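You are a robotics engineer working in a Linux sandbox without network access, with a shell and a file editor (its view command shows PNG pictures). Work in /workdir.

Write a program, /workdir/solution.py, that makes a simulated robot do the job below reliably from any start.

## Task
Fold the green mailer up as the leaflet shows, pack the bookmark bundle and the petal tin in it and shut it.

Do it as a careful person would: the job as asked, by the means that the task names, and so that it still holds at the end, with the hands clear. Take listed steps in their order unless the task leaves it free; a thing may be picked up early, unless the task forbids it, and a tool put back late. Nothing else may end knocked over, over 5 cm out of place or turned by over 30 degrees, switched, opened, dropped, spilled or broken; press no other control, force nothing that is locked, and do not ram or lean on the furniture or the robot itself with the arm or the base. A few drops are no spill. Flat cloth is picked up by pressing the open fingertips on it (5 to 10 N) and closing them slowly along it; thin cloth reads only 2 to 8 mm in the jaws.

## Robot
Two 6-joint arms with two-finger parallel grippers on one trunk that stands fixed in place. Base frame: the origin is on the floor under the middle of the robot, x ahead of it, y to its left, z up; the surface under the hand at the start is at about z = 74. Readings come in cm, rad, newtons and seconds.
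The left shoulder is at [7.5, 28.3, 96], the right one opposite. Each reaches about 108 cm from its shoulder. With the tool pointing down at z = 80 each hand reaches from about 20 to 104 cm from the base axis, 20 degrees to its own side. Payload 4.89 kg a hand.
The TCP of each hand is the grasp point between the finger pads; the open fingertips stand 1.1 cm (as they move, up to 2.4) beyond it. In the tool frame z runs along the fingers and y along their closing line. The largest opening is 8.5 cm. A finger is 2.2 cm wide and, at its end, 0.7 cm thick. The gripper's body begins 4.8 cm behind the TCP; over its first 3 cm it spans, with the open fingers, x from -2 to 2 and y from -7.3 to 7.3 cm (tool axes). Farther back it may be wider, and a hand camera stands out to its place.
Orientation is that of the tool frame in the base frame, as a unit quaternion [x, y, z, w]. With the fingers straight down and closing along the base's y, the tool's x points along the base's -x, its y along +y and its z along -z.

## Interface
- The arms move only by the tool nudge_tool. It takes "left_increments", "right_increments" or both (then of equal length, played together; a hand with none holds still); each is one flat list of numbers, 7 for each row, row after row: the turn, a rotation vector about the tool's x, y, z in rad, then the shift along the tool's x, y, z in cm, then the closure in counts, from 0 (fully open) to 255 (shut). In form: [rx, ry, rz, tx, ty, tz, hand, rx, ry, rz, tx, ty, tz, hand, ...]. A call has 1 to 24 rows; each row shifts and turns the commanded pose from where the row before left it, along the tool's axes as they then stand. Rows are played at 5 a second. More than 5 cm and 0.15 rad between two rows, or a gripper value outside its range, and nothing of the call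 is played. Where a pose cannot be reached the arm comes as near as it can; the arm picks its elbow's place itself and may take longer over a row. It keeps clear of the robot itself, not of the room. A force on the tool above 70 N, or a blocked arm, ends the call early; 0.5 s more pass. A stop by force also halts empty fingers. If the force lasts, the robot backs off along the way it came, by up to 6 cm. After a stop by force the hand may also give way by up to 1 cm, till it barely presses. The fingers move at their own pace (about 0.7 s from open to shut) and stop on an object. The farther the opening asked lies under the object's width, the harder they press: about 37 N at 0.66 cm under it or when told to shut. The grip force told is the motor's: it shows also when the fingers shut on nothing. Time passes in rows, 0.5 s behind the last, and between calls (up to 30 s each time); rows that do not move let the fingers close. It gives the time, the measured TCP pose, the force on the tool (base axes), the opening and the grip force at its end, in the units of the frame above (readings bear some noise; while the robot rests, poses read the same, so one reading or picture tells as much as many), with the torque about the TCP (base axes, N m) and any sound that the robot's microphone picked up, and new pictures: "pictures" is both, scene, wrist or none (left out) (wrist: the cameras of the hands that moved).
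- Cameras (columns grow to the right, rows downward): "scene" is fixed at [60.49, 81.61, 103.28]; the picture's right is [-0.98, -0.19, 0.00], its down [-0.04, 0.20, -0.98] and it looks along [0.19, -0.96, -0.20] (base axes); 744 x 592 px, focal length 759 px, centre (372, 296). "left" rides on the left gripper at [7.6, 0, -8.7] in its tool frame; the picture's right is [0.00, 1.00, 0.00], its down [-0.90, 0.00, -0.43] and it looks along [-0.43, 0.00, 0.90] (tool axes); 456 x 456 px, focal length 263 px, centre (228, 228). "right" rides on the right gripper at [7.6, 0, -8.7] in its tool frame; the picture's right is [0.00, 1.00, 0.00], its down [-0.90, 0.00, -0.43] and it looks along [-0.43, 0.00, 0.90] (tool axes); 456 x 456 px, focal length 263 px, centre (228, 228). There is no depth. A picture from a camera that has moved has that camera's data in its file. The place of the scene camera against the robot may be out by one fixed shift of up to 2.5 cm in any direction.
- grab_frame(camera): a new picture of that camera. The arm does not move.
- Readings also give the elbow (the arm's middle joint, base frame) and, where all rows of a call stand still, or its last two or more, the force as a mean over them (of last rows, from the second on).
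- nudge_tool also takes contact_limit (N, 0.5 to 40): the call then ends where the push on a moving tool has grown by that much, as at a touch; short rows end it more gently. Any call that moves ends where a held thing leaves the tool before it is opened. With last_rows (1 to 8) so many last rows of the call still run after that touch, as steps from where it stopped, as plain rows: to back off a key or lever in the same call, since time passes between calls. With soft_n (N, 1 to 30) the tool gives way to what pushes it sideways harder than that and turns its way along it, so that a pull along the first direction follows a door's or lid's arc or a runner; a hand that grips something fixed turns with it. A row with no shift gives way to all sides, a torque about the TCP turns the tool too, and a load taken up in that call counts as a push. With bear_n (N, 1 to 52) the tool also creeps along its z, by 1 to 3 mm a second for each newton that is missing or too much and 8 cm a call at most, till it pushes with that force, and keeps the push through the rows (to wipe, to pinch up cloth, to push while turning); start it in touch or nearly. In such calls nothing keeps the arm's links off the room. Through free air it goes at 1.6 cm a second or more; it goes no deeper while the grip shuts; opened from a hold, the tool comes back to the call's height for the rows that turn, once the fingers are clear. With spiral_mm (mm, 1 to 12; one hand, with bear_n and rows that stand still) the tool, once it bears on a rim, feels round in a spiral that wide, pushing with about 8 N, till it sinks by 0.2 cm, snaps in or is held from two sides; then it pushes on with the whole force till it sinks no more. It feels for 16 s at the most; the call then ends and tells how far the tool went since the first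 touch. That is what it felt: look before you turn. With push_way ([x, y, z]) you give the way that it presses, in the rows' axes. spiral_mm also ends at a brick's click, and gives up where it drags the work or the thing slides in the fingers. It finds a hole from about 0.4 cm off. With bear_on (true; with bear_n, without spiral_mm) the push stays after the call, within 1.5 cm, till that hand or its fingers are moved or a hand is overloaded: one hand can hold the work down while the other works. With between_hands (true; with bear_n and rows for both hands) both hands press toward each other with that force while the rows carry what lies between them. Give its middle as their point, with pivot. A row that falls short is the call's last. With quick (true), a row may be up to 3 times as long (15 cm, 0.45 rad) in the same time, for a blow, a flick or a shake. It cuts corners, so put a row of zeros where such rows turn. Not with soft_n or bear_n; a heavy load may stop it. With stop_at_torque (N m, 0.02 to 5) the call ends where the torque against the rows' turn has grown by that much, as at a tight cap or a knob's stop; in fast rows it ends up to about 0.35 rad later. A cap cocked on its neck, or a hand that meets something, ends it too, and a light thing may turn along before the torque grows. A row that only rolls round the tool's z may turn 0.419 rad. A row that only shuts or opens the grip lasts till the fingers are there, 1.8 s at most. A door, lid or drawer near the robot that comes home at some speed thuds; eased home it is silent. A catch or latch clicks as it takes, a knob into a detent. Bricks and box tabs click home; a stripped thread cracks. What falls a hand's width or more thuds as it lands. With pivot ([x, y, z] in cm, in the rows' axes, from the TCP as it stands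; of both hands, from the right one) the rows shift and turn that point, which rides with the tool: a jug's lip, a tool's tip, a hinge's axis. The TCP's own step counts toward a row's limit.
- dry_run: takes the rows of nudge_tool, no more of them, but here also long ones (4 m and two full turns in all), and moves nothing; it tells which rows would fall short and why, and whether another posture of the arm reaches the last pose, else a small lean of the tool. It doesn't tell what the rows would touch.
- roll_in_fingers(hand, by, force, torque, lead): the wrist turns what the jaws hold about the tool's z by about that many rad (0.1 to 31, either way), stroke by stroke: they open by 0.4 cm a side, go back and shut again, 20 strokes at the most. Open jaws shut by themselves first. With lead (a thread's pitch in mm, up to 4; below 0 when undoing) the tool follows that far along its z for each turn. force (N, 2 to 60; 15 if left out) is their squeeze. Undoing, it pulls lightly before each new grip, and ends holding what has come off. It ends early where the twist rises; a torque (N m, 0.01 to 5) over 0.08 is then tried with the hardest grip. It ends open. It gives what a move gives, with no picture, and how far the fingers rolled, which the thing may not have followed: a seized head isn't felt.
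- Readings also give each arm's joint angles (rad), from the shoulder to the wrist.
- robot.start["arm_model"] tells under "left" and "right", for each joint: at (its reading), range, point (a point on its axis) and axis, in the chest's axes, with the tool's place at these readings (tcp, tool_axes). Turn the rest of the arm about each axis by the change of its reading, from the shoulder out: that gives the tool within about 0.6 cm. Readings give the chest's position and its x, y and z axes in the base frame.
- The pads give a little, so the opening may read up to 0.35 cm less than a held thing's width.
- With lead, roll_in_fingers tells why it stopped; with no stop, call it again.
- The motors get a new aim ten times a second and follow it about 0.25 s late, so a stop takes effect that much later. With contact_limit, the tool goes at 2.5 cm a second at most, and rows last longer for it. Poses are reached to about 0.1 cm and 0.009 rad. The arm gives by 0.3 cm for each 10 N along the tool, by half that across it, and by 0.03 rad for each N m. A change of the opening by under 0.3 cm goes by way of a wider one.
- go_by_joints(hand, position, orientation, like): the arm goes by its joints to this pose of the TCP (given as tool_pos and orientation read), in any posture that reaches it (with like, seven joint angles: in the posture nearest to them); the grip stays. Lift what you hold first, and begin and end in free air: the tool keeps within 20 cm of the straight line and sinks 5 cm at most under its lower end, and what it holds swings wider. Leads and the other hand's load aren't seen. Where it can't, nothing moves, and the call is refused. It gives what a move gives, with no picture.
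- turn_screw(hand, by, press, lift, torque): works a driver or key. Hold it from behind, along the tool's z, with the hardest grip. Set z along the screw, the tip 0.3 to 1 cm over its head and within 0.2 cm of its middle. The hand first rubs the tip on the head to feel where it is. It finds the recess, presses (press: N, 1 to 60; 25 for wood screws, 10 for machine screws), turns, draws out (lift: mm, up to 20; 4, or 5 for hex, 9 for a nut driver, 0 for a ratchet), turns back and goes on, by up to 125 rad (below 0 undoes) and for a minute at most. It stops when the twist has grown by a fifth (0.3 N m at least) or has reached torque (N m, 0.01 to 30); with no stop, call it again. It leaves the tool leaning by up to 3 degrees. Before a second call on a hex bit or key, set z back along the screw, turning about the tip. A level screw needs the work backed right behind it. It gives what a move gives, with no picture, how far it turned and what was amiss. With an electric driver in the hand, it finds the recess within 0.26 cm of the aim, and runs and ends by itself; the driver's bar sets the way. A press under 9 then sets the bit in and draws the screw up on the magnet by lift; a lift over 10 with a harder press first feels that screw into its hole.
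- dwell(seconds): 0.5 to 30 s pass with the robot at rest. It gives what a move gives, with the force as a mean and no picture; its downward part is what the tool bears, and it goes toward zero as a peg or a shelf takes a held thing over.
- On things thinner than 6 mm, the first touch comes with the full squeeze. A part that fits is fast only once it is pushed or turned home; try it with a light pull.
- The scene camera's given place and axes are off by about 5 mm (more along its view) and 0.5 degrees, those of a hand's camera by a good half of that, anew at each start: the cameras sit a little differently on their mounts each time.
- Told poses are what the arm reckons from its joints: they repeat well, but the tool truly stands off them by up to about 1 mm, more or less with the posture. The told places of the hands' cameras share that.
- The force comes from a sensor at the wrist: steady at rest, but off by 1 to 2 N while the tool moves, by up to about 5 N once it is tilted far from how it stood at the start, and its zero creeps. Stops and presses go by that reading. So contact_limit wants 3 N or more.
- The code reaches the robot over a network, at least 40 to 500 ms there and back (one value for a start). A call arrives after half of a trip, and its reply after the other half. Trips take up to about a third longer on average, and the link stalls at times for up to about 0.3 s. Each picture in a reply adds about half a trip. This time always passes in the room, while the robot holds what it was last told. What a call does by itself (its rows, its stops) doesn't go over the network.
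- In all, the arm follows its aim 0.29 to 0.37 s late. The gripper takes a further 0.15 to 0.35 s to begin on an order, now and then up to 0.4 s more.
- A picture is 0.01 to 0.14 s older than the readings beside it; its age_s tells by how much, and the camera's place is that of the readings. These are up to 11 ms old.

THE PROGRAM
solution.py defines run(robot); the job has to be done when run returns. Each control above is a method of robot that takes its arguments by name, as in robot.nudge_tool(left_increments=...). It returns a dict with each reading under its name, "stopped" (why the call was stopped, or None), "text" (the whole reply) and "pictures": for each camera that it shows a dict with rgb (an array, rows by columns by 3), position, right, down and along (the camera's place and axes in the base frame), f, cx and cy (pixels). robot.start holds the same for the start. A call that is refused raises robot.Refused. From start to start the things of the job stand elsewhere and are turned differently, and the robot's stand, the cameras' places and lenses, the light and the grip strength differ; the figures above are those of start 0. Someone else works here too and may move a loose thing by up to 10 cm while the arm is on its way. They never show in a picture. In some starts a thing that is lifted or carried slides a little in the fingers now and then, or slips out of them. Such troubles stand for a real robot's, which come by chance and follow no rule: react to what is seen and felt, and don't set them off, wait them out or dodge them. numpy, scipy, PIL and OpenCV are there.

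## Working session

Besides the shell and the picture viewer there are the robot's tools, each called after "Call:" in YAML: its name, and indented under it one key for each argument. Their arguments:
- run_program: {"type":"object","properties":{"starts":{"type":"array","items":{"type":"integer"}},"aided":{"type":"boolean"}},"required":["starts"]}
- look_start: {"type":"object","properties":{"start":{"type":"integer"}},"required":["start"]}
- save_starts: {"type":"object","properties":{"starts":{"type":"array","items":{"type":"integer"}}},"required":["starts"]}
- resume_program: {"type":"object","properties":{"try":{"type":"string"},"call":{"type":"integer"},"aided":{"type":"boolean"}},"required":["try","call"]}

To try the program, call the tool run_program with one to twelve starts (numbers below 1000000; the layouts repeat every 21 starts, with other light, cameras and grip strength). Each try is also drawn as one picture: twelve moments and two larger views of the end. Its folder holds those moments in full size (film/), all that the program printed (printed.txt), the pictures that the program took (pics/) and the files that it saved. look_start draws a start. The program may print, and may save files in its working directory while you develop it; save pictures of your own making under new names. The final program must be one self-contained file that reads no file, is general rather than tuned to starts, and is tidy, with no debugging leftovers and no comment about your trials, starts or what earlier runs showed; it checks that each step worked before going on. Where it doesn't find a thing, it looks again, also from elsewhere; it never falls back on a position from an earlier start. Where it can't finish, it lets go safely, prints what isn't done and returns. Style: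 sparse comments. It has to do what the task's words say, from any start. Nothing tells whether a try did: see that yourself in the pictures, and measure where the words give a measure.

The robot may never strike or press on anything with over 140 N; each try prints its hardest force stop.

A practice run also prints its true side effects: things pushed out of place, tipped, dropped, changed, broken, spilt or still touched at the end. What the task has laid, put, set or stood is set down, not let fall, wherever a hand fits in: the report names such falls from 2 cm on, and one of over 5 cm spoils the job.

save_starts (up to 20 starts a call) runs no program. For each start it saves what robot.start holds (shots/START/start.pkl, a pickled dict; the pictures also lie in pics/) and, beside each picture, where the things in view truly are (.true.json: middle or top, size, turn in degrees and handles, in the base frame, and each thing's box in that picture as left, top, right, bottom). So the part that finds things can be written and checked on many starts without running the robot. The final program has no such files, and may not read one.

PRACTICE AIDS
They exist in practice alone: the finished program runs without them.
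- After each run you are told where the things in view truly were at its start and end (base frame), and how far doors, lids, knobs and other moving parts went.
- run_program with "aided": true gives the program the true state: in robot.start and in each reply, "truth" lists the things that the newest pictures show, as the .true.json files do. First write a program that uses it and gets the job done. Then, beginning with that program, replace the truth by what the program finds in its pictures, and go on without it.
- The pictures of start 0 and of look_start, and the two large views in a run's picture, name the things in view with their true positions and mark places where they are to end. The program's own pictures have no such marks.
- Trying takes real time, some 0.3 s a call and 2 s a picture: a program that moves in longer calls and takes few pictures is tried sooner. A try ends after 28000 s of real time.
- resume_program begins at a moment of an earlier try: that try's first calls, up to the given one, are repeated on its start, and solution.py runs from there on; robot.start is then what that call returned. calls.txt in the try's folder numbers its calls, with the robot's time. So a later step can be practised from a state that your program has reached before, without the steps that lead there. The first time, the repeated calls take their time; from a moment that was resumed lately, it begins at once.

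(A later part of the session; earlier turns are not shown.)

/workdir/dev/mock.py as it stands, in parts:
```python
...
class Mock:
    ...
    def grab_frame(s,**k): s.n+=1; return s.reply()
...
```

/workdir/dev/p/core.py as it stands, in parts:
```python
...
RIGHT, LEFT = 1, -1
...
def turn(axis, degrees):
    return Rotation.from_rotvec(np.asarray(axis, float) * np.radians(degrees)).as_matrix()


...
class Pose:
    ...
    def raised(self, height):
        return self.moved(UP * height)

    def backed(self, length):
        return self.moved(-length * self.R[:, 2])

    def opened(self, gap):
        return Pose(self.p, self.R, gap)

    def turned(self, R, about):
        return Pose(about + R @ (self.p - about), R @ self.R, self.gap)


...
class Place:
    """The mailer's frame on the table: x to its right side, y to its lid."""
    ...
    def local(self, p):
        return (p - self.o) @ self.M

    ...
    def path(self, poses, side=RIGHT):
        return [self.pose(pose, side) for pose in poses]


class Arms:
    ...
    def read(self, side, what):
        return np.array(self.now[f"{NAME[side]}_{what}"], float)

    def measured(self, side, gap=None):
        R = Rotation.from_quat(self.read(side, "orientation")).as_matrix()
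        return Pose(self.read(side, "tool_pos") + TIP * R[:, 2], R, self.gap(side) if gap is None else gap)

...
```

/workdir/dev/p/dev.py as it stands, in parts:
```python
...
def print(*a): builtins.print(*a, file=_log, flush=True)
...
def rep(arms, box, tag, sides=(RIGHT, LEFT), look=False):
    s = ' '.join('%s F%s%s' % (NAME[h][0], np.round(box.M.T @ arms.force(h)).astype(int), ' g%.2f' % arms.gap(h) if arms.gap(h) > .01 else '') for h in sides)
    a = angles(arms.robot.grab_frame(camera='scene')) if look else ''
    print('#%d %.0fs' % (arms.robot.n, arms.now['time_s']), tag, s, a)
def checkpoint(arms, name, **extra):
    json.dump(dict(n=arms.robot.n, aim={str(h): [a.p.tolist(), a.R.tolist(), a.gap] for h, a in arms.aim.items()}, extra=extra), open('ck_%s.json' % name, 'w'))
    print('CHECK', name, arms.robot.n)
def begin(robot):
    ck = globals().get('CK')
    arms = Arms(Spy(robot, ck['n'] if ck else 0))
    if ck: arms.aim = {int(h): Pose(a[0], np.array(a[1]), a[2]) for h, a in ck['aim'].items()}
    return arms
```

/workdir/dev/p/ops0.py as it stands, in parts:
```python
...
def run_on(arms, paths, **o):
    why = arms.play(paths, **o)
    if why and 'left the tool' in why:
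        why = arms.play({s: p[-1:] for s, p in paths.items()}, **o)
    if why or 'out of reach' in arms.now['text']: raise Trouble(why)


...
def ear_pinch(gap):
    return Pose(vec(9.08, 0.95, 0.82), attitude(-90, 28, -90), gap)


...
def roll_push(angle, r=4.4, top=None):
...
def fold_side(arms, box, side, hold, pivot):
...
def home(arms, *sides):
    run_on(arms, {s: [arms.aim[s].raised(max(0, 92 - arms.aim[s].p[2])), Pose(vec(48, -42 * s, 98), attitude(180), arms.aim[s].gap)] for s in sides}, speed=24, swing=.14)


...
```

```bash
cd /workdir; cat dev/p/dev.py; cat dev/p/ops0.py; cat tmp/e.py; cat dev/mk; cat dev/last
```

```text
import builtins, json, pickle, time
np.set_printoptions(precision=2, suppress=True, linewidth=220)
_log = open('log.txt', 'w')
def print(*a): builtins.print(*a, file=_log, flush=True)
def truth(r): return {t['name'].replace('green mailer ', '').replace('green ', ''): t for t in r.get('truth', [])}
def angles(r):
    T = truth(r); m = T.get('mailer'); s = ''
    if m: s = 'M %.1f %.1f %.1f %d t%s | ' % (m['centre'][0], m['centre'][1], m['centre'][2] - 74.1, m['yaw'], m['tilt'])
    ab = lambda n: ''.join(w[0] for w in n.split()).upper() if ' ' in n else n
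    return s + ' '.join('%s=%.0f' % (ab(n), t['now']) for n, t in sorted(T.items()) if 'now' in t and abs(t['now']) >= 2.5)
class Spy:
    def __init__(s, robot, n=0): s.r = robot; s.n = n; s.start = robot.start; s.Refused = robot.Refused; s.last = robot.start
    def __getattr__(s, k):
        f = getattr(s.r, k)
        def g(**kw):
            s.n += 1; r = f(**kw)
            odd = [l for l in r['text'].split('\n') if l and not l.startswith(('left_', 'right_', 'chest', 'time_s', 'left joints', 'right joints', 'commanded pose now lies')) and 'commanded pose now lies' not in l]
            if odd and k not in ('grab_frame', 'dry_run'): print('  #%d NOTE' % s.n, ' / '.join(odd)[:300])
            if k != 'dry_run': s.last = r
            return r
        return g
def tplace(arms, cam='scene', tag='', quiet=False):
    r = arms.robot.grab_frame(camera=cam); m = truth(r).get('mailer')
    if not quiet: print('  #%d look' % arms.robot.n, tag, angles(r))
    return Place(m['centre'][0], m['centre'][1], m['yaw']) if m else None
def rep(arms, box, tag, sides=(RIGHT, LEFT), look=False):
    s = ' '.join('%s F%s%s' % (NAME[h][0], np.round(box.M.T @ arms.force(h)).astype(int), ' g%.2f' % arms.gap(h) if arms.gap(h) > .01 else '') for h in sides)
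    a = angles(arms.robot.grab_frame(camera='scene')) if look else ''
    print('#%d %.0fs' % (arms.robot.n, arms.now['time_s']), tag, s, a)
def checkpoint(arms, name, **extra):
    json.dump(dict(n=arms.robot.n, aim={str(h): [a.p.tolist(), a.R.tolist(), a.gap] for h, a in arms.aim.items()}, extra=extra), open('ck_%s.json' % name, 'w'))
    print('CHECK', name, arms.robot.n)
def begin(robot):
    ck = globals().get('CK')
    arms = Arms(Spy(robot, ck['n'] if ck else 0))
    if ck: arms.aim = {int(h): Pose(a[0], np.array(a[1]), a[2]) for h, a in ck['aim'].items()}
    return arms


X, Y = vec(1, 0, 0), vec(0, 1, 0)
FRONT_HINGE, BACK_HINGE = vec(0, -5.65, 0.15), vec(0, 5.65, 0.15)


def ramp(x, xs, ys):
    return float(np.interp(x, xs, ys))


def on_panel(hinge, out, up, angle, r, R, gap=0.0):
    """Fingertips behind a panel that has swung from out toward up, r from its hinge."""
    along, push = out * cos(angle) + up * sin(angle), up * cos(angle) - out * sin(angle)
    return touching(hinge + r * along - 0.15 * push, push, R, gap)


def run_on(arms, paths, **o):
    why = arms.play(paths, **o)
    if why and 'left the tool' in why:
        why = arms.play({s: p[-1:] for s, p in paths.items()}, **o)
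    if why or 'out of reach' in arms.now['text']: raise Trouble(why)


def press(arms, side, pose, newtons):
    run_on(arms, {side: [pose.raised(5), pose.raised(1.0)]})
    run_on(arms, {side: [pose.raised(-newtons / 20)]}, speed=2.5)


def lift_off(arms, side, h=8):
    run_on(arms, {side: [arms.measured(side, arms.aim[side].gap).raised(h)]}, speed=10)


def front_push(a):
    return on_panel(FRONT_HINGE + 3 * X, -Y, UP, a, ramp(a, (0, 140), (5.2, 4.0)), attitude(-90, ramp(a, (0, 140), (45, 20)), -90))


def pinch_pose(w, gap):
    p = Pose(FRONT_HINGE + vec(4.3, 0, 2.0), attitude(0, 25, 0), gap)
    return p.turned(turn(X, 90 - w), FRONT_HINGE)


def tow_pose(w, gap):
    return Pose(FRONT_HINGE + vec(0, 0, 1.5), attitude(0), gap).turned(turn(X, 90 - w), FRONT_HINGE)


def tow(arms, box, side, goal, w):
    run_on(arms, {side: box.path([tow_pose(w, 5).backed(9)])})
    run_on(arms, {side: box.path([tow_pose(w, 5), tow_pose(w, 0)])}, speed=10)
    a, b = box.o[:2], goal.o[:2]
    way_ = [Place(*(a + t * (b - a)), box.yaw + t * wrap(goal.yaw - box.yaw)) for t in np.linspace(0, 1, 13)]
    run_on(arms, {side: [p.pose(tow_pose(w, 0)) for p in way_]}, speed=10, swing=.1)
    run_on(arms, {side: goal.path([tow_pose(w, 3.5), tow_pose(w, 3.5).backed(9)])}, speed=10)


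def fold_front(arms, box, top=140):
    hold = box.pose(touching(vec(0, 2.5, 0.3), -UP, attitude(0, 30, 30)), LEFT)
    start = front_push(-28)
    run_on(arms, {LEFT: [hold.raised(8)], RIGHT: box.path([start.moved(vec(0, -5, 12))])})
    press(arms, LEFT, hold, 20)
    run_on(arms, {RIGHT: box.path([start.moved(vec(0, -5, 0)), start])}, speed=10)
    rep(arms, box, 'F under')
    run_on(arms, {RIGHT: box.path([front_push(a) for a in np.linspace(-28, top, 22)] + [front_push(top)] * 2)})
    rep(arms, box, 'F top', look=True)
    run_on(arms, {RIGHT: box.path([front_push(a) for a in np.linspace(top, 60, 8)] + [front_push(60).moved(vec(4, -4, 8))])})
    lift_off(arms, LEFT, 10)


def back_push(a):
    R = attitude(90, ramp(a, (10, 50, 90, 138), (45, 65, 50, 30)), 90)
    return on_panel(BACK_HINGE, Y, UP, a, ramp(a, (55, 105), (21.0, 8.5)), R)


def fold_back(arms, box, side, top=138):
    spot = vec(0, -2.4, 0.3)
    hold = lambda lean: box.pose(Pose(spot + vec(0, 1, 0), attitude(-90)).turned(turn(X, lean), spot), -side)
    start = back_push(-6)
    run_on(arms, {-side: [hold(15).raised(12)], side: box.path([start.moved(vec(0, 5, 14))], side)})
    press(arms, -side, hold(15), 22)
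    run_on(arms, {side: box.path([start.moved(vec(0, 4, 0)), start], side), -side: [hold(l).raised(-1.1) for l in np.linspace(15, 48, 8)]}, speed=12)
    run_on(arms, {side: box.path([back_push(a) for a in np.linspace(0, 90, 16)], side)})
    rep(arms, box, 'B 90', look=True)
    run_on(arms, {side: box.path([back_push(a) for a in np.linspace(95, top, 10)], side)})
    rep(arms, box, 'B top', look=True)
    run_on(arms, {side: box.path([back_push(a) for a in np.linspace(top, 100, 6)] + [back_push(100).moved(vec(0, 8, 0)), back_push(100).moved(vec(0, 14, 12))], side)})
    run_on(arms, {-side: [hold(l).raised(-1.1) for l in np.linspace(48, 10, 8)]})
    lift_off(arms, -side, 12)


def back_ear_push(angle):
    w = ramp(angle, (0, 40, 100, 160), (72, 77, 72, 59))
    R = attitude(0, ramp(angle, (40, 160), (42, 20)), ramp(angle, (0, 50, 160), (12, 0, -70)))
    return on_panel(vec(9.0, 5.65, 0.15) + 1.5 * vec(0, cos(w), sin(w)), X, vec(0, -sin(w), cos(w)), angle, 3.5, R)


def front_ear_push(angle, w=82):
    R = attitude(-90, 90 - w, -90)
    return on_panel(vec(9.0, -5.65, 0.15) + 2.0 * vec(0, -cos(w), sin(w)), X, vec(0, sin(w), cos(w)), angle, 3.3, R)


def grab_front(arms, box, side, w):
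    run_on(arms, {side: box.path([pinch_pose(w, 5).backed(9)], side)})
    run_on(arms, {side: box.path([pinch_pose(w, 5), pinch_pose(w, 0)], side)}, speed=10)


def drop_front(arms, box, side, w):
    run_on(arms, {side: box.path([pinch_pose(w, 0), pinch_pose(w, 3.5), pinch_pose(w, 3.5).backed(9)], side)}, speed=10)


def slide(arms, box, side, goal, w):
    a, b = box.o[:2], goal.o[:2]
    way_ = [Place(*(a + t * (b - a)), box.yaw + t * wrap(goal.yaw - box.yaw)) for t in np.linspace(0, 1, 13)]
    run_on(arms, {side: [p.pose(pinch_pose(w, 0), side) for p in way_]}, speed=10, swing=.1)


def fold_ears(arms, box, side, top=165):
    run_on(arms, {-side: box.path([pinch_pose(82, 0).raised(-.6)], -side)}, speed=5)
    for push, back in ((back_ear_push, 12), (front_ear_push, 8)):
        run_on(arms, {side: box.path([push(-35).backed(back), push(-35)], side)})
        run_on(arms, {side: box.path([push(a) for a in np.linspace(-35, top, 22)], side)})
        rep(arms, box, 'ear', look=True)
        run_on(arms, {side: box.path([push(a) for a in np.linspace(top, 68, 8)] + [push(68).backed(back)], side)})


def ear_pinch(gap):
    return Pose(vec(9.08, 0.95, 0.82), attitude(-90, 28, -90), gap)


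def brace_pose(w, roll):
    R = turn(X, -roll) @ attitude(180, 77, 0)
    corner = R @ vec(-1.1, FULL / 2, reach_of_fingers(FULL))
    pose = Pose(vec(7.9, 5.76, 3.3) - corner, R, FULL)
    return pose.turned(turn(X, w - 87), BACK_HINGE)


def check(arms, name, lo, hi):
    t = truth(arms.robot.last).get(name)
    if t and not lo <= t['now'] <= hi: raise Trouble(name)


def square_walls(arms, box, side):
    run_on(arms, {side: box.path([brace_pose(50, 19).backed(9).raised(8), brace_pose(50, 19).backed(9)], side), -side: box.path([pinch_pose(92, 0).raised(-.5)], -side)})
    run_on(arms, {side: box.path([brace_pose(a, 19) for a in np.linspace(50, 87, 8)], side)}, speed=10)
    free = arms.force(side)[2]
    for d in (0.3, .6, .85, 1.1, 1.35):
        brace = brace_pose(87, 12).raised(-d)
        run_on(arms, {side: box.path([brace] * 2, side)}, swing=.05, speed=3)
        rep(arms, box, 'down %.2f' % d)
        if arms.force(side)[2] > free + 9: break
    rep(arms, box, 'braced', look=True)
    run_on(arms, {-side: box.path([pinch_pose(92, 0), pinch_pose(92, 3), pinch_pose(92, 3).backed(9)], -side)}, speed=10)
    rep(arms, box, 'F free', look=True)
    check(arms, 'front wall', 86, 95)
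    run_on(arms, {-side: box.path([ear_pinch(2.6).backed(9)], -side)})
    run_on(arms, {-side: box.path([ear_pinch(2.6).raised(.8), ear_pinch(2.6).raised(-.6)], -side)}, speed=8)
    rep(arms, box, 'pinned', look=True)
    run_on(arms, {-side: box.path([ear_pinch(0).raised(-.6)] * 3, -side)})
    rep(arms, box, 'ears pinched', look=True)
    run_on(arms, {side: box.path([brace_pose(82, 20), brace_pose(82, 20).backed(9), brace_pose(82, 20).backed(9).raised(8)], side)}, speed=10)
    rep(arms, box, 'ears held', look=True)
    checkpoint(arms, 'ears')
    grab_front(arms, box, side, 92)
    rep(arms, box, 'F pinched', look=True)
    for w in (88, 86):
        run_on(arms, {side: box.path([pinch_pose(w, 0)] * 2, side)}, swing=.04)
        rep(arms, box, 'F to %d' % w, look=True)
    drop_front(arms, box, side, 86)
    rep(arms, box, 'F free', look=True)
    check(arms, 'front wall', 83, 90); check(arms, 'back wall', 83, 90)


SLANT = turn(X, 9)


def flap_push(a):
    return on_panel(vec(9.32, -0.5, 0.15), X, UP, a, 11.0, turn(X, ramp(a, (20, 70), (0, 9))) @ attitude(-90, 45, 0))


def roll_push(angle, r=4.4, top=None):
    top = min(0.8 * angle, 90) if top is None else top
    lean = ramp(angle, (45, 90, 135, 170), (45, 25, 10, 0))
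    R = attitude(-90, lean, 0)
    along, push = vec(-sin(angle), 0, cos(angle)), vec(-cos(angle), 0, -sin(angle))
    across = vec(cos(lean), 0, -sin(lean))
    lead = max(0, *(-(t * across + b * R[:, 2]) @ push for t, b in ((0.6, 0.05), (1.2, 0.7))))
    hinge = vec(9.32 - 0.67 * sin(top), -0.5, 5.96 + 0.67 * cos(top))
    edge = hinge + r * along - (0.15 + lead) * push
    gap = max(0.0, (9.47 + ramp(angle, (135, 180), (0.3, 0)) - edge[0]) / cos(lean))
    return Pose(edge + across * gap / 2 - R[:, 2] * reach_of_fingers(gap), SLANT @ R, gap)


def fold_side(arms, box, side, hold, pivot):
    under = Pose(vec(20.3, -0.5, 0.65), attitude(-90, 45, 0))
    tilted = hold.turned(turn(Y, np.degrees(3.8 / (21.5 + pivot))), vec(pivot, 0, 0))
    run_on(arms, {side: box.path([under.moved(vec(4, 0, 10)), under.moved(vec(4, 0, 0))], side), -side: box.path([tilted], -side)})
    rep(arms, box, 'lifted', look=True)
    run_on(arms, {side: box.path([under], side)}, speed=10)
    run_on(arms, {-side: box.path([hold.raised(-.5)], -side)}, speed=5, swing=.04)
    run_on(arms, {side: box.path([flap_push(a) for a in np.linspace(15, 92, 14)], side)})
    rep(arms, box, 'flap', look=True)
    checkpoint(arms, 'up%d' % side)
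    for a0, a1 in ((5, 90), (90, 135), (135, 165), (165, 180)):
        run_on(arms, {side: box.path([roll_push(a) for a in np.linspace(a0, a1, int((a1 - a0) / 7) + 1)], side)})
        rep(arms, box, 'roll %d' % a1, look=True)
    run_on(arms, {side: box.path([roll_push(180).opened(0)] * 3, side)})
    rep(arms, box, 'squeezed', look=True)


def home(arms, *sides):
    run_on(arms, {s: [arms.aim[s].raised(max(0, 92 - arms.aim[s].p[2])), Pose(vec(48, -42 * s, 98), attitude(180), arms.aim[s].gap)] for s in sides}, speed=24, swing=.14)


def see(arms, guess):
    box = tplace(arms)
    return guess if arms.robot.r.__class__.__name__ == 'Mock' or box is None else box


def run(robot):
    arms = begin(robot)
    try:
        box = Place(69.7, -0.2, -90)
        square_walls(arms, box, RIGHT)
        box = see(arms, box)
        checkpoint(arms, 'SQ')
        fold_side(arms, box, RIGHT, ear_pinch(0), 21.5)
        checkpoint(arms, 'S1')
    except Trouble as t:
        print('TROUBLE', t)
#!/bin/bash
# mk "parts" exp [run ck]
cd /workdir; : > solution.py
for p in $1; do cat dev/p/$p.py >> solution.py; done
if [ -n "$3" ]; then f=$(ls runs/$3*/ck_$4.json); echo "CK = json.loads('''$(cat $f)''')" >> solution.py; python3 -c "import json;print('resume','$(basename $(dirname $f))',json.load(open('$f'))['n'])"; fi
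cat $2 >> solution.py
python3 -m py_compile solution.py
#!/bin/bash
d=$(ls -d /workdir/runs/${2}*/ | tail -1); f=$(find $d -name log.txt | head -1); cat $f | sed -E 's/  +/ /g; s/\[ /[/g; s/ \]/]/g; s/-0\. /0 /g; s/\. / /g; s/\.\]/]/g' | cut -c1-${1:-250}
```

```bash
cd /workdir; cat dev/mock.py; cat dev/vis.py; ls runs; ls runs/029*; dev/last 200 029
```

```text
"""offline robot: follows the rows by IK, tells reach, wrist and clearance"""
import numpy as np, pickle, sys, importlib.util
from scipy.spatial.transform import Rotation as Rot
S=pickle.load(open('/workdir/shots/4/start.pkl','rb'))
def fk(h,q):
    m=S['arm_model'][h]; R=np.eye(3); t=np.zeros(3); J=[]
    for i in range(7):
        if i==2: continue
        ax=np.array(m['axis'][i]); ax=ax/np.linalg.norm(ax); pt=np.array(m['point'][i])
        J.append((R@ax,R@pt+t)); Ri=Rot.from_rotvec(ax*(q[len(J)-1]-m['at'][i])).as_matrix()
        t=t+R@(pt-Ri@pt); R=R@Ri
    p=R@np.array(m['tcp'])+t
    Jm=np.array([np.r_[np.cross(a,p-o),a*20] for a,o in J]).T
    return p+[0,0,96],R@np.array(m['tool_axes']).T,Jm,[o+[0,0,96] for a,o in J]
def ik(h,q,p,R):
    rg=np.array([r for i,r in enumerate(S['arm_model'][h]['range']) if i!=2])
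    for _ in range(25):
        pp,RR,J,_=fk(h,q); e=np.r_[p-pp,20*Rot.from_matrix(R@RR.T).as_rotvec()]
        if np.linalg.norm(e)<.01: break
        d=np.linalg.solve(J.T@J+.5*np.eye(6),J.T@e); q=np.clip(q+d/max(1,np.abs(d).max()/.3),rg[:,0],rg[:,1])
    return q,np.linalg.norm(e)
def boxpts(x,y,s,d=.7):
    g=[np.linspace(a,b,max(2,int((b-a)/d)+2)) for a,b in (x,y,s)]
    P=np.stack(np.meshgrid(*g,indexing='ij'),-1); m=np.ones(P.shape[:3],bool); m[1:-1,1:-1,1:-1]=False
    return P[m]
def handpts(gap):
    """points (x,y,s behind the shut tip); second result: which are the fingertips"""
    s0=5.69-np.sqrt(5.715**2-(gap/2-.55)**2); g=gap/2; out=[]
    for sg in (-1,1):
        out+=[boxpts((-1.1,1.1),(g,g+.65),(s0,s0+3.7),.4)*[1,sg,1],boxpts((-1.1,1.1),(g+.65,g+1.25),(s0+.65,s0+3.7),.4)*[1,sg,1]]
        k=6.1+1.2*min(1,gap/6)
        for t in np.linspace(0,1,8):
            y=g+2.6+t*(k-g-2.6); s=s0+4.6+t*4.1
            out.append(boxpts((-1.35-.35*t,1.35+.35*t),(y-1.5,y),(s-.4,s+.4))*[1,sg,1])
        out.append(boxpts((-1.7,1.7),(1,k),(s0+8.7,11.5),1)*[1,sg,1])
    a=np.linspace(0,6.28,24)
    for s in np.arange(9,31,1.): out.append(np.c_[np.cos(a),np.sin(a),0*a]*(3.75 if s>=12 else 2)+[0,0,s])
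    out+=[boxpts((6.2,9.3),(-1.6,1.6),(10.8,14.2),1),boxpts((-5.8,-3.3),(-2,2),(10.3,14.3),1)]
    P=np.vstack(out); return P,P[:,2]<s0+2
def world(tcp,R,gap):
    P,tip=handpts(gap); return tcp+(P*[1,1,-1]+[0,0,2.4])@R.T,tip
from scipy.spatial import cKDTree
import os
DBG=[int(v) for v in os.environ.get("DBG","").split()]
class Mock:
    class Refused(Exception): pass
    def __init__(s,box):
        s.box=box; s.q={h:np.array([v for i,v in enumerate(S['arm_model'][h]['at']) if i!=2]) for h in('left','right')}
        s.P={h:fk(h,s.q[h])[:2] for h in s.q}; s.g={h:8.53 for h in s.q}; s.n=0; s.t=0; s.start=s.reply(); s.start['arm_model']=S['arm_model']; s.card=None
    def reply(s):
        r={'stopped':None,'text':'','time_s':s.t,'pictures':{},'truth':[dict(name='green mailer',centre=[s.box[0],s.box[1],74.1],yaw=s.box[2],tilt=0)]}
        for h in s.q: r.update({h+'_tool_pos':s.P[h][0],h+'_orientation':Rot.from_matrix(s.P[h][1]).as_quat(),h+'_wrist_force':np.zeros(3),h+'_finger_gap':s.g[h]})
        return r
    def grab_frame(s,**k): s.n+=1; return s.reply()
    def dwell(s,**k): s.n+=1; return s.reply()
    def nudge_tool(s,**k):
        s.n+=1; rows={h:np.reshape(k[h+'_increments'],(-1,7)) for h in s.q if h+'_increments' in k}; n=len(next(iter(rows.values()))); s.t+=n/5+.7
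        hh=lo=s5=99; err=q6=0
        for i in range(n):
            for h in rows:
                r=rows[h][i]; assert np.linalg.norm(r[:3])<=.15 and np.linalg.norm(r[3:6])<=5,r
                p,R=s.P[h]; s.P[h]=(p+R@r[3:6],R@Rot.from_rotvec(r[:3]).as_matrix()); s.g[h]=8.53*(1-r[6]/255)
                s.q[h],e=ik(h,s.q[h],*s.P[h]); err=max(err,e); s5=min(s5,abs(np.sin(s.q[h][4]))); q6=max(q6,abs(s.q[h][5]))
            if s.n in DBG: print(s.n,i,[(h,np.degrees(s.q[h]).round(),s.P[h][0].round(1)) for h in rows])
            W={h:world(*s.P[h],s.g[h]) for h in s.q}
            hh=min(hh,cKDTree(W['left'][0]).query(W['right'][0])[0].min())
            for h in rows: lo=min(lo,W[h][0][~W[h][1],2].min()-74)
        bad=[t for t,c in (('IK %.1f'%err,err>.1),('hands %.1f'%hh,hh<4),('low %.1f'%lo,lo<.8),('sing %.2f'%s5,s5<.4),('q6 %.0f'%np.degrees(q6),q6>2.85)) if c]
        if bad and not getattr(s,'quiet',0): print('  call',s.n,'+'.join(rows),n,'rows:',*bad)
        return s.reply()
if __name__=='__main__':
    import os; os.chdir('/workdir/tmp')
    sp=importlib.util.spec_from_file_location('sol','/workdir/solution.py'); m=importlib.util.module_from_spec(sp); sp.loader.exec_module(m)
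    r=Mock([float(v) for v in sys.argv[1:4]])
    if hasattr(m,'CK'):
        a=m.Arms(r); r.quiet=True
        for h,v in m.CK['aim'].items():
            g=m.Pose(v[0],np.array(v[1]),v[2]); a.go(int(h),g)
        r.quiet=False; r.n=m.CK['n']; r.t=0; st=r.reply(); st['arm_model']=S['arm_model']; r.start=st
    m.run(r); print('calls',r.n,'time %.0f'%r.t)
import numpy as np, cv2, json, glob
def load(path):
    c=json.load(open(path.replace('.png','.json')))
    c={k:(np.array(v) if isinstance(v,list) else v) for k,v in c.items()}
    c['rgb']=cv2.imread(path)[:,:,::-1].copy(); return c
def proj(c,P):
    d=P-c['position']; z=d@c['along']
    return np.stack([c['cx']+c['f']*(d@c['right'])/z,c['cy']+c['f']*(d@c['down'])/z],-1),z
003_start0
004_start4
005_start4
006_start4
007_start4
008_start4
009_start4
010_start4
011_start4
012_start4
013_start4
014_start4
015_start4
016_start4
017_start4
018_start4
019_start4
020_start4
021_start4
022_start4
023_start4
024_start4
025_start4
026_start4
027_start4
028_start4
029_start4
calls.txt
ck_S1.json
ck_SQ.json
ck_ears.json
ck_up1.json
film
film.png
log.txt
pics
printed.txt
solution.py
#74 187s down 0.30 r F[2 5 1] g8.51 l F[-2 -2 7] g0.33 
#75 188s down 0.60 r F[2 5 9] g8.51 l F[-1 -1 6] g0.26 
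#76 188s braced r F[2 5 9] g8.51 l F[-1 -1 6] g0.26 M 69.7 -0.2 0.0 -90 t0 | BW=87 FW=92 LBE=85 LFE=85 RBE=84 RFE=86
#78 191s F free r F[2 5 8] g8.51 l F[-1 1 -1] g3.00 M 69.7 -0.2 0.0 -90 t0 | BW=87 FW=92 LBE=85 LFE=85 RBE=84 RFE=87
#81 197s pinned r F[2 4 7] g8.51 l F[-1 -2 15] g2.61 M 69.7 -0.2 0.0 -90 t0 | BW=87 FW=92 LBE=85 LFE=85 RBE=84 RFE=87
#83 199s ears pinched r F[0 4 8] g8.51 l F[1 -2 14] g0.26 M 69.7 -0.2 0.0 -90 t0 | BW=87 FW=92 LBE=90 LFE=91 RBE=84 RFE=87
#85 202s ears held r F[0 1 -4] g8.51 l F[1 -1 15] g0.26 M 69.7 -0.2 0.1 -90 t0 | BW=88 FW=92 LBE=90 LFE=90 RBE=84
CHECK ears 85
#89 214s F pinched r F[-1 1 -1] g0.26 l F[0 -1 15] g0.26 M 69.7 -0.2 0.1 -90 t0 | BW=88 FW=92 LBE=90 LFE=90 RBE=84 RFE=86
#91 215s F to 88 r F[-2 1 -1] g0.33 l F[1 -1 15] g0.26 M 69.7 -0.2 0.1 -90 t0 | BW=88 FW=89 LBE=90 LFE=90 RBE=84 RFE=86
#93 216s F to 86 r F[-1 1 -2] g0.33 l F[1 -1 15] g0.26 M 69.7 -0.2 0.1 -90 t0 | BW=88 FW=87 LBE=90 LFE=90 RBE=84 RFE=86
#95 219s F free r F[1 1 -2] g3.46 l F[1 0 15] g0.26 M 69.7 -0.2 0.1 -90 t0 | BW=88 FW=87 LBE=90 LFE=90 RBE=84 RFE=86
 #96 look M 69.7 -0.2 0.1 -90 t0 | BW=88 FW=87 LBE=90 LFE=90 RBE=84 RFE=86
CHECK SQ 96
#98 224s lifted r F[0 1 -3] l F[0 1 0] g0.26 M 69.6 0.0 1.8 -90 t5 | BW=87 FW=86 LBE=90 LFE=90
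#102 230s flap r F[2 1 -4] l F[-1 1 11] g0.26 M 69.7 -0.1 0.1 -90 t0 | BW=88 FW=87 LBE=91 LFE=91 RFE=89 RIW=5 ROW=86 RWT=6
CHECK up1 102
#104 233s roll 90 r F[0 0 0] g6.11 l F[-1 1 10] g0.26 M 69.6 -0.1 0.0 -90 t0 | FW=87 LBE=91 LFE=91 RBE=90 RFE=90 RIW=12 ROW=90 RWT=76
#106 236s roll 135 r F[1 1 2] g4.49 l F[-1 2 10] g0.26 M 69.6 -0.1 0.0 -90 t0 | FW=87 LBE=91 LFE=91 RBE=89 RFE=89 RIW=33 ROW=88 RWT=98
 #107 NOTE stopped in row 5 (right hand): the held thing left the tool; the commanded pose is now the measured one
#109 240s roll 165 r F[-3 0 0] g2.38 l F[4 0 2] g0.26 M 69.7 -0.3 0.0 -90 t0 | FW=86 LBE=90 LFE=90 RBE=89 RFE=89 RIW=63 ROW=89 RWT=97
#111 242s roll 180 r F[2 2 4] g0.96 l F[1 0 3] g0.33 M 69.7 -0.2 0.0 -90 t0 | FW=86 LBE=90 LFE=90 RBE=90 RFE=90 RIW=100 ROW=90 RWT=80
 #112 NOTE heard: click, click
#113 243s squeezed r F[-1 2 4] g0.96 l F[1 0 3] g0.26 M 69.7 -0.2 0.0 -90 t0 | FW=86 LBE=90 LFE=90 RBE=90 RFE=90 RIW=100 ROW=90 RWT=81
CHECK S1 113
```

View /workdir/start0/pics/000_scene.png

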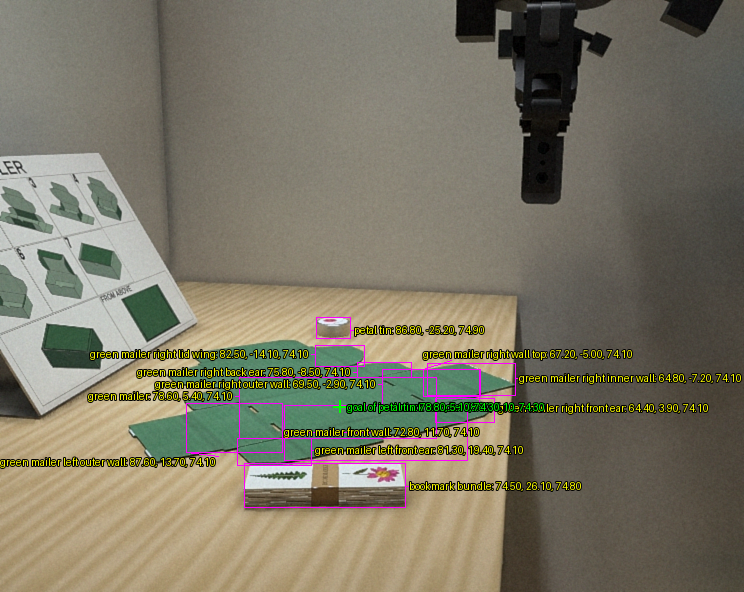

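```bash
cd /workdir; ls runs/029*/pics | tail -8; ls runs/029*/film; cat runs/029*/printed.txt | tail -20; tail -5 runs/029*/calls.txt; cat runs/029*/ck_S1.json
```

```text
134_scene.json
134_scene.png
137_scene.json
137_scene.png
139_scene.json
139_scene.png
141_scene.json
141_scene.png
00_175s.png
01_185s.png
02_191s.png
03_199s.png
04_214s.png
05_215s.png
06_216s.png
07_219s.png
08_230s.png
09_236s.png
10_242s.png
11_243s.png
109 239.6 s grab_frame
110 241.7 s nudge_tool
111 241.8 s grab_frame
112 243.3 s nudge_tool
113 243.4 s grab_frame
{"n": 113, "aim": {"1": [[69.2, -9.184999999999999, 75.58463034675034], [[-0.9876883405951378, -7.59020270568053e-16, 0.1564344650402306], [-7.629800022368657e-16, 1.0, 3.4735428986516624e-17], [-0.1564344650402306, -8.504859027076517e-17, -0.9876883405951378]], 0], "-1": [[70.65, 8.88, 74.32], [[-0.882947592858927, -3.1056986033286066e-16, 0.4694715627858907], [-2.9503227411324774e-16, 1.0, 1.0665571263090416e-16], [-0.4694715627858907, -4.433785806811142e-17, -0.882947592858927]], 0]}, "extra": {}}
```

View /workdir/runs/029_start4/pics/141_scene.png

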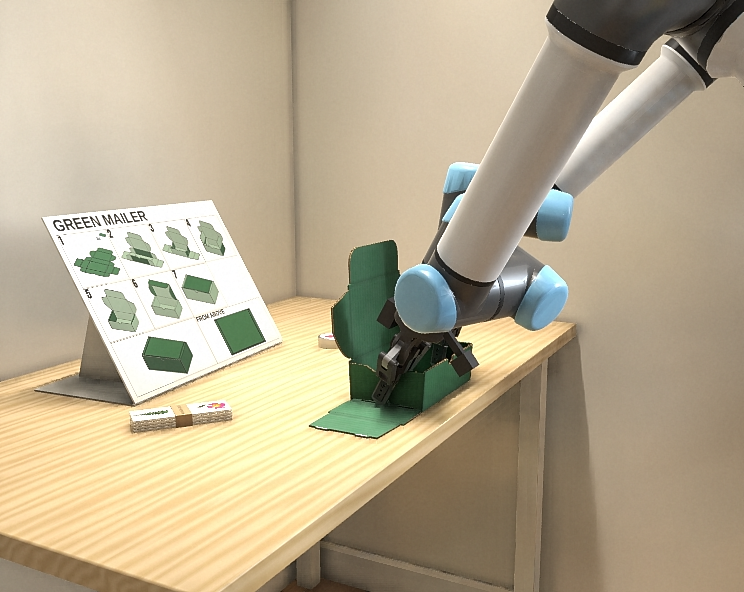

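```bash
cd /workdir; cat > tmp/e.py <<'EOF'


def run(robot):
    arms = begin(robot)
    try:
        box = Place(69.7, -0.2, -90)
        clamp = roll_push(180).opened(0)
        run_on(arms, {LEFT: box.path([ear_pinch(0), ear_pinch(2.0), ear_pinch(2.0).backed(9)], LEFT)}, speed=10)
        rep(arms, box, 'ears free', look=True)
        fold_side(arms, box, LEFT, clamp, 9.47)
        checkpoint(arms, 'S2')
        run_on(arms, {s: box.path([clamp, clamp.opened(2.4), clamp.opened(2.4).backed(8)], s) for s in (LEFT, RIGHT)}, speed=10)
        rep(arms, box, 'free', look=True)
        checkpoint(arms, 'BOX')
        home(arms, LEFT, RIGHT)
        rep(arms, box, 'home', look=True)
    except Trouble as t:
        print('TROUBLE', t)
EOF
cd dev; ./mk "core dev ops0" tmp/e.py 029 S1; python3 mock.py 69.7 -0.2 -90
```

```text
resume 029_start4 113
calls 135 time 26
```

Call:
resume_program:
  try: "029_start4"
  call: 113
  aided: true

```text
start 4: the program ran to its end; ended at 273 s after 22 calls; force stops 0; side effects: gift mailer left side is still touched; gift mailer left inner is still touched; gift mailer does not stay where it was left; picture: runs/030_start4/film.png
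truly, at the start (base frame, cm): green mailer middle [71.0, -3.9, 74.1], turned -75.0 degrees; bookmark bundle middle [91.1, 27.3, 74.8], turned -129.0 degrees; green mailer inside top [71.4, -3.8, 74.3], turned -75.0 degrees; petal tin middle [95.1, -18.8, 74.9], turned -4.0 degrees; green mailer right front ear middle [65.9, -17.2, 74.1], turned to -0.0 degrees (shut 90.0, open 0.0); green mailer front wall middle [62.7, -6.2, 74.1], turned to 0.0 degrees (shut 90.0, open 0.0); green mailer right outer wall middle [74.2, -15.8, 74.1], turned to -0.0 degrees (shut 90.0, open 0.0); green mailer right wall top middle [75.0, -18.9, 74.1], turned to 0.0 degrees (shut 90.0, open 0.0); green mailer right inner wall middle [75.9, -21.9, 74.1], turned to 0.0 degrees (shut 90.0, open 0.0); green mailer right back ear middle [82.1, -12.8, 74.1], turned to 0.0 degrees (shut 90.0, open 0.0); green mailer left front ear middle [59.8, 4.9, 74.1], turned to -0.0 degrees (shut 90.0, open 0.0); green mailer back wall middle [79.2, -1.7, 74.1], turned to -0.0 degrees (shut 90.0, open 0.0); green mailer left inner wall middle [66.1, 14.1, 74.1], turned to 0.0 degrees (shut 90.0, open 0.0); green mailer left outer wall middle [67.7, 7.9, 74.1], turned to -0.0 degrees (shut 90.0, open 0.0); green mailer left wall top middle [66.9, 11.0, 74.1], turned to 0.0 degrees (shut 90.0, open 0.0); green mailer left back ear middle [76.1, 9.3, 74.1], turned to 0.0 degrees (shut 90.0, open 0.0)
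truly, at the end (base frame, cm): green mailer middle [44.3, 35.6, 92.7], turned -107.0 degrees; bookmark bundle middle [91.1, 27.3, 74.8], turned -129.0 degrees; green mailer inside top [44.7, 35.5, 92.5], turned -107.0 degrees; petal tin middle [95.1, -18.8, 74.9], turned -4.0 degrees; green mailer left front ear middle [45.8, 42.2, 100.1], turned to 89.3 degrees (shut 90.0, open 0.0); green mailer left outer wall middle [48.5, 42.7, 98.0], turned to 88.4 degrees (shut 90.0, open 0.0); green mailer front wall middle [41.4, 34.1, 98.4], turned to 86.2 degrees (shut 90.0, open 0.0); green mailer left lid wing middle [58.4, 39.9, 100.1], turned to 0.1 degrees (shut 90.0, open 0.0); green mailer back wall middle [50.4, 34.4, 90.9], turned to 87.2 degrees (shut 90.0, open 0.0); green mailer lid middle [55.6, 30.7, 96.3], turned to -0.3 degrees (shut 90.0, open 0.0); green mailer right front ear middle [41.0, 26.1, 93.6], turned to 89.5 degrees (shut 90.0, open 0.0); green mailer right outer wall middle [43.5, 25.9, 91.3], turned to 89.5 degrees (shut 90.0, open 0.0); green mailer right back ear middle [46.1, 26.3, 89.3], turned to 89.5 degrees (shut 90.0, open 0.0); green mailer tuck flap middle [60.6, 27.1, 101.5], turned to 0.5 degrees (shut 90.0, open 0.0); green mailer right lid wing middle [52.9, 21.4, 92.7], turned to 0.1 degrees (shut 90.0, open 0.0)
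truly, parts that move: green mailer right front ear turns from 90 (shut) to 0 (open) degrees: -0 at the start, -0 to 89.8 on the way, 89.5 at the end; green mailer front wall turns from 90 (shut) to 0 (open) degrees: 0 at the start, 0 to 92.4 on the way, 86.2 at the end; green mailer right outer wall turns from 90 (shut) to 0 (open) degrees: -0 at the start, -0 to 90.3 on the way, 89.5 at the end; green mailer right wall top turns from 90 (shut) to 0 (open) degrees: 0 at the start, 0 to 98.4 on the way, 81.2 at the end; green mailer right inner wall turns from 90 (shut) to 0 (open) degrees: 0 at the start, 0 to 105.9 on the way, 98 at the end; green mailer right back ear turns from 90 (shut) to 0 (open) degrees: 0 at the start, 0 to 89.8 on the way, 89.5 at the end; green mailer left front ear turns from 90 (shut) to 0 (open) degrees: -0 at the start, -0 to 90.8 on the way, 89.3 at the end; green mailer back wall turns from 90 (shut) to 0 (open) degrees: -0 at the start, -0 to 88.2 on the way, 87.2 at the end
```

```bash
cd /workdir; dev/last
```

```text
#115 246s ears free r F[2 -1 4] g0.92 l F[0 1 1] g2.01 M 69.7 -0.2 0.1 -90 t0 | BW=87 FW=86 LBE=85 LFE=85 RBE=90 RFE=90 RIW=100 ROW=90 RWT=81
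#117 249s lifted r F[2 1 4] g0.92 l F[-2 0 0] M 69.7 -0.2 1.2 -90 t7 | BW=87 FW=86 RBE=90 RFE=90 RIW=100 ROW=90 RWT=81
#121 255s flap r F[2 -2 14] g0.92 l F[-3 1 0] M 69.7 -0.2 0.1 -90 t1 | FW=86 LFE=89 LIW=6 LOW=86 LWT=7 RBE=90 RFE=90 RIW=100 ROW=90 RWT=81
CHECK up-1 121
#123 259s roll 90 r F[2 0 14] g0.92 l F[-1 1 2] g6.04 M 69.7 -0.2 0.0 -90 t0 | FW=86 LBE=89 LFE=89 LIW=12 LOW=89 LWT=74 RBE=90 RFE=90 RIW=99 ROW=90 RWT=81
#125 262s roll 135 r F[2 -2 12] g0.92 l F[1 1 3] g4.39 M 69.7 -0.1 0.0 -90 t0 | FW=86 LBE=89 LFE=89 LOW=89 LWT=98 RBE=90 RFE=90 RIW=99 ROW=90 RWT=81
#127 264s roll 165 r F[3 -2 15] g0.92 l F[1 -1 7] g2.24 M 69.7 -0.2 0.0 -90 t0 | FW=86 LBE=90 LFE=90 LOW=90 LWT=98 RBE=90 RFE=90 RIW=99 ROW=90 RWT=81
#129 266s roll 180 r F[2 -1 16] g0.92 l F[7 1 9] g2.05 M 69.7 -0.1 0.0 -90 t0 | FW=86 LBE=89 LFE=89 LOW=89 LWT=92 RBE=90 RFE=90 RIW=99 ROW=90 RWT=81
#131 268s squeezed r F[1 0 11] g0.92 l F[6 1 11] g1.95 M 69.7 -0.1 0.0 -90 t0 | FW=86 LBE=89 LFE=89 LOW=89 LWT=90 RBE=90 RFE=90 RIW=99 ROW=90 RWT=81
CHECK S2 131
#133 270s free r F[2 0 0] g2.41 l F[0 0 0] g2.48 M 67.5 1.7 4.5 -93 t24 | FW=86 LBE=89 LFE=89 LOW=88 RBE=90 RFE=90 RIW=98 ROW=90 RWT=81
CHECK BOX 133
#135 273s home r F[0 0 0] g2.41 l F[0 0 0] g2.51 M 44.3 35.5 18.6 -107 t47 | BW=87 FW=86 LBE=89 LFE=89 LOW=88 RBE=90 RFE=90 RIW=98 ROW=90 RWT=81
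```

```bash
cd /workdir; ls runs/030*/pics runs/030*/film; cat tmp/mos.py
```

```text
runs/030_start4/film:
00_175s.png
01_197s.png
02_208s.png
03_233s.png
04_243s.png
05_249s.png
06_255s.png
07_262s.png
08_264s.png
09_268s.png
10_270s.png
11_273s.png

runs/030_start4/pics:
145_scene.json
145_scene.png
147_scene.json
147_scene.png
149_scene.json
149_scene.png
153_scene.json
153_scene.png
155_scene.json
155_scene.png
157_scene.json
157_scene.png
159_scene.json
159_scene.png
161_scene.json
161_scene.png
163_scene.json
163_scene.png
165_scene.json
165_scene.png
167_scene.json
167_scene.png
import sys; sys.path.insert(0,'dev')
from vis import *
a=np.radians(-75); M=np.array([[np.cos(a),-np.sin(a),0],[np.sin(a),np.cos(a),0],[0,0,1]]); o=np.array([71,-3.9,74.3])
S=36
xs=np.arange(-24,24,1/S); ys=np.arange(30,-14,-1/S)
X,Y=np.meshgrid(xs,ys); P=o+np.stack([X,Y,0*X],-1)@M.T
acc=np.zeros(X.shape+(3,)); best=np.zeros(X.shape)
for n in ['013_right','014_right','015_right','017_right','018_right','021_left','022_left','024_left']:
    c=load(f'runs/004_start4/pics/{n}.png'); uv,z=proj(c,P); uv=(uv-0.5).astype(np.float32)
    im=cv2.remap(c['rgb'],uv[...,0],uv[...,1],cv2.INTER_CUBIC)
    ok=(cv2.erode((c['rgb'].max(2)>60).astype(np.uint8),np.ones((3,3))))
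    ok[:250]=1; ok[260:,:140]=0; ok[260:,316:]=0; ok[400:]=0
    w=cv2.remap(ok,uv[...,0],uv[...,1],cv2.INTER_NEAREST)*1/np.linalg.norm(P-c['position'],axis=-1)
    m=w>best; acc[m]=im[m]; best[m]=w[m]
im=acc.astype(np.uint8).copy()
for x in range(-24,25,2):
    for y in range(-14,31,2):
        cv2.circle(im,(int((x+24)*S),int((30-y)*S)),2,(255,0,0) if x%10 or y%10 else (0,0,255),-1)
for x in range(-22,24,2): cv2.putText(im,str(x),(int((x+24)*S)-10,20),0,0.6,(255,0,0),2)
for y in range(-12,30,2): cv2.putText(im,str(y),(2,int((30-y)*S)+5),0,0.6,(255,0,0),2)
cv2.imwrite('tmp/a.png',im[:,:,::-1])
```

View /workdir/runs/030_start4/film.png

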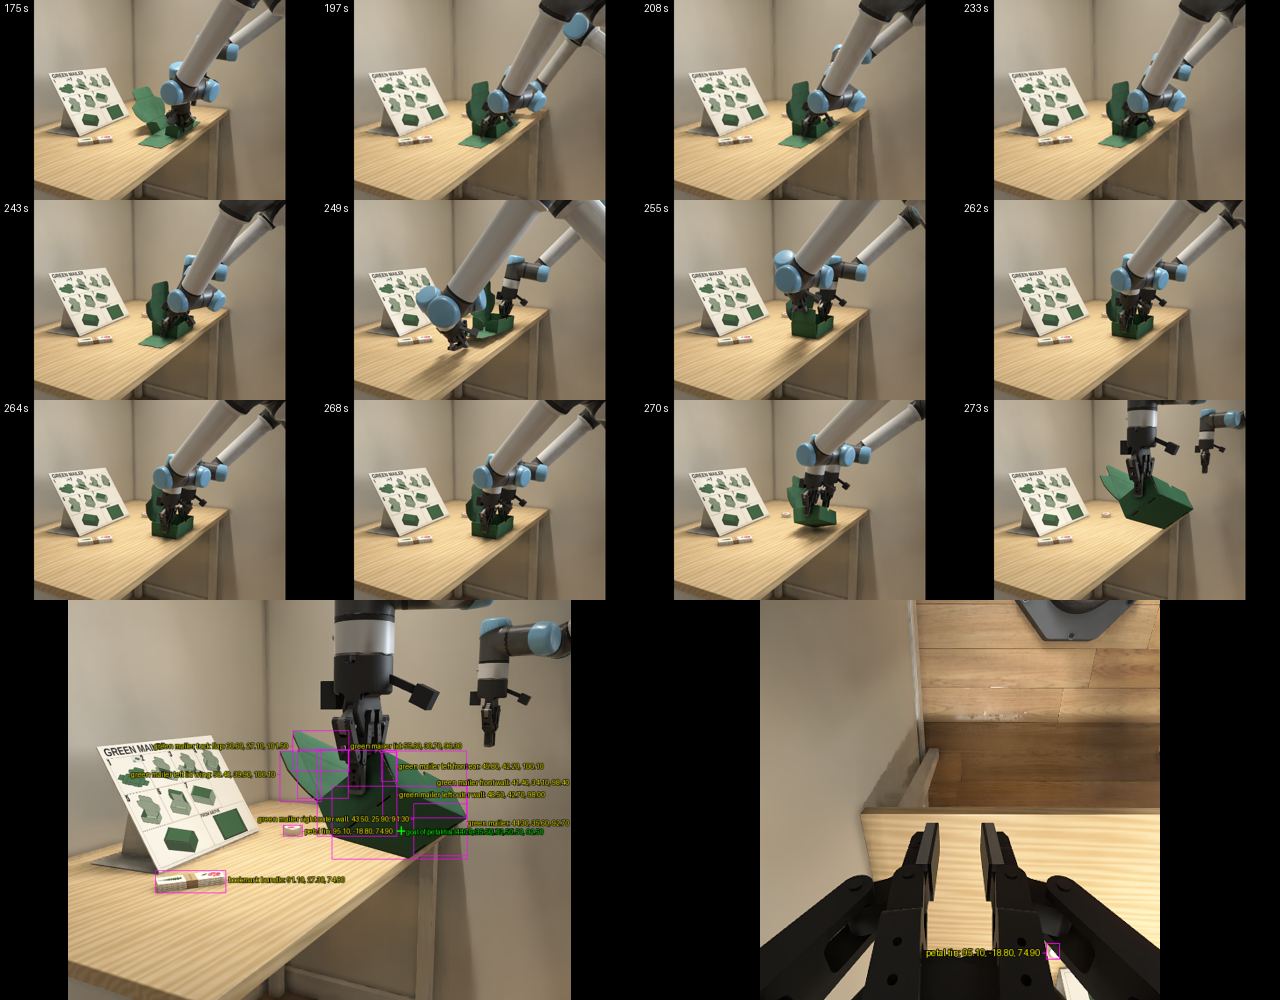

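```bash
cd /workdir; cat > tmp/e.py <<'EOF'


def run(robot):
    arms = begin(robot)
    try:
        box = Place(69.7, -0.2, -90)
        clamp = roll_push(180).opened(0)
        print(clamp.p, box.local(arms.measured(LEFT).p), box.local(arms.measured(RIGHT).p), arms.read(LEFT,'grasp_force'), arms.read(RIGHT,'grasp_force'))
        arms.robot.grab_frame(camera='left'); arms.robot.grab_frame(camera='right')
        for name, p in (('up .3', clamp.raised(.3)), ('up .6', clamp.raised(.6)), ('roll 4', clamp.raised(.5).turned(turn(Y, 4), clamp.p)), ('roll 8', clamp.raised(.5).turned(turn(Y, 8), clamp.p)), ('back', clamp.raised(.3))):
            run_on(arms, {LEFT: box.path([p, p], LEFT)}, speed=4, swing=.04)
            rep(arms, box, name, look=True)
        arms.robot.grab_frame(camera='left'); arms.robot.grab_frame(camera='right')
        checkpoint(arms, 'S2')
    except Trouble as t:
        print('TROUBLE', t)
EOF
cd dev; ./mk "core dev ops0" tmp/e.py 030 S2
```

```text
resume 030_start4 131
```

Call:
resume_program:
  try: "030_start4"
  call: 131
  aided: true

```text
start 4: the program ran to its end; ended at 276 s after 14 calls; force stops 0; side effects: gift mailer right side is still touched; gift mailer right inner is still touched; gift mailer left side is still touched; gift mailer left inner is still touched; picture: runs/031_start4/film.png
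truly, at the start (base frame, cm): green mailer middle [71.0, -3.9, 74.1], turned -75.0 degrees; bookmark bundle middle [91.1, 27.3, 74.8], turned -129.0 degrees; green mailer inside top [71.4, -3.8, 74.3], turned -75.0 degrees; petal tin middle [95.1, -18.8, 74.9], turned -4.0 degrees; green mailer right front ear middle [65.9, -17.2, 74.1], turned to -0.0 degrees (shut 90.0, open 0.0); green mailer front wall middle [62.7, -6.2, 74.1], turned to 0.0 degrees (shut 90.0, open 0.0); green mailer right outer wall middle [74.2, -15.8, 74.1], turned to -0.0 degrees (shut 90.0, open 0.0); green mailer right wall top middle [75.0, -18.9, 74.1], turned to 0.0 degrees (shut 90.0, open 0.0); green mailer right inner wall middle [75.9, -21.9, 74.1], turned to 0.0 degrees (shut 90.0, open 0.0); green mailer right back ear middle [82.1, -12.8, 74.1], turned to 0.0 degrees (shut 90.0, open 0.0); green mailer left front ear middle [59.8, 4.9, 74.1], turned to -0.0 degrees (shut 90.0, open 0.0); green mailer back wall middle [79.2, -1.7, 74.1], turned to -0.0 degrees (shut 90.0, open 0.0); green mailer left inner wall middle [66.1, 14.1, 74.1], turned to 0.0 degrees (shut 90.0, open 0.0); green mailer left outer wall middle [67.7, 7.9, 74.1], turned to -0.0 degrees (shut 90.0, open 0.0); green mailer left wall top middle [66.9, 11.0, 74.1], turned to 0.0 degrees (shut 90.0, open 0.0); green mailer left back ear middle [76.1, 9.3, 74.1], turned to 0.0 degrees (shut 90.0, open 0.0)
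truly, at the end (base frame, cm): green mailer middle [69.7, -0.1, 74.1], turned -90.0 degrees; bookmark bundle middle [91.1, 27.3, 74.8], turned -129.0 degrees; green mailer inside top [70.1, -0.1, 74.3], turned -90.0 degrees; petal tin middle [95.1, -18.8, 74.9], turned -4.0 degrees; green mailer right inner wall middle [69.7, -8.8, 77.2], turned to 99.4 degrees (shut 90.0, open 0.0); green mailer left wall top middle [69.7, 8.8, 80.1], turned to 71.8 degrees (shut 90.0, open 0.0); green mailer right outer wall middle [69.7, -9.5, 77.1], turned to 90.0 degrees (shut 90.0, open 0.0); green mailer left inner wall middle [69.7, 8.5, 77.3], turned to 108.4 degrees (shut 90.0, open 0.0); green mailer right wall top middle [69.7, -9.1, 80.0], turned to 81.1 degrees (shut 90.0, open 0.0); green mailer left outer wall middle [69.7, 9.2, 77.1], turned to 90.1 degrees (shut 90.0, open 0.0); green mailer right front ear middle [66.4, -9.2, 77.1], turned to 89.6 degrees (shut 90.0, open 0.0); green mailer left front ear middle [66.4, 8.9, 77.1], turned to 89.6 degrees (shut 90.0, open 0.0); green mailer left lid wing middle [75.9, 10.2, 85.5], turned to 0.1 degrees (shut 90.0, open 0.0); green mailer front wall middle [63.9, -0.1, 77.0], turned to 86.1 degrees (shut 90.0, open 0.0); green mailer back wall middle [75.5, -0.2, 77.1], turned to 87.2 degrees (shut 90.0, open 0.0); green mailer lid middle [75.9, -0.2, 85.4], turned to 0.1 degrees (shut 90.0, open 0.0)
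truly, parts that move: green mailer right front ear turns from 90 (shut) to 0 (open) degrees: -0 at the start, -0 to 89.8 on the way, 89.6 at the end; green mailer front wall turns from 90 (shut) to 0 (open) degrees: 0 at the start, 0 to 86.3 on the way, 86.1 at the end; green mailer right outer wall turns from 90 (shut) to 0 (open) degrees: -0 at the start, -0 to 90.3 on the way, 90 at the end; green mailer right wall top turns from 90 (shut) to 0 (open) degrees: 0 at the start, 0 to 81.1 on the way, 81.1 at the end; green mailer right inner wall turns from 90 (shut) to 0 (open) degrees: 0 at the start, 0 to 99.8 on the way, 99.4 at the end; green mailer right back ear turns from 90 (shut) to 0 (open) degrees: 0 at the start, 0 to 0 on the way, 0 at the end; green mailer left front ear turns from 90 (shut) to 0 (open) degrees: -0 at the start, -0 to 89.9 on the way, 89.6 at the end; green mailer back wall turns from 90 (shut) to 0 (open) degrees: -0 at the start, -0 to 87.3 on the way, 87.2 at the end
```

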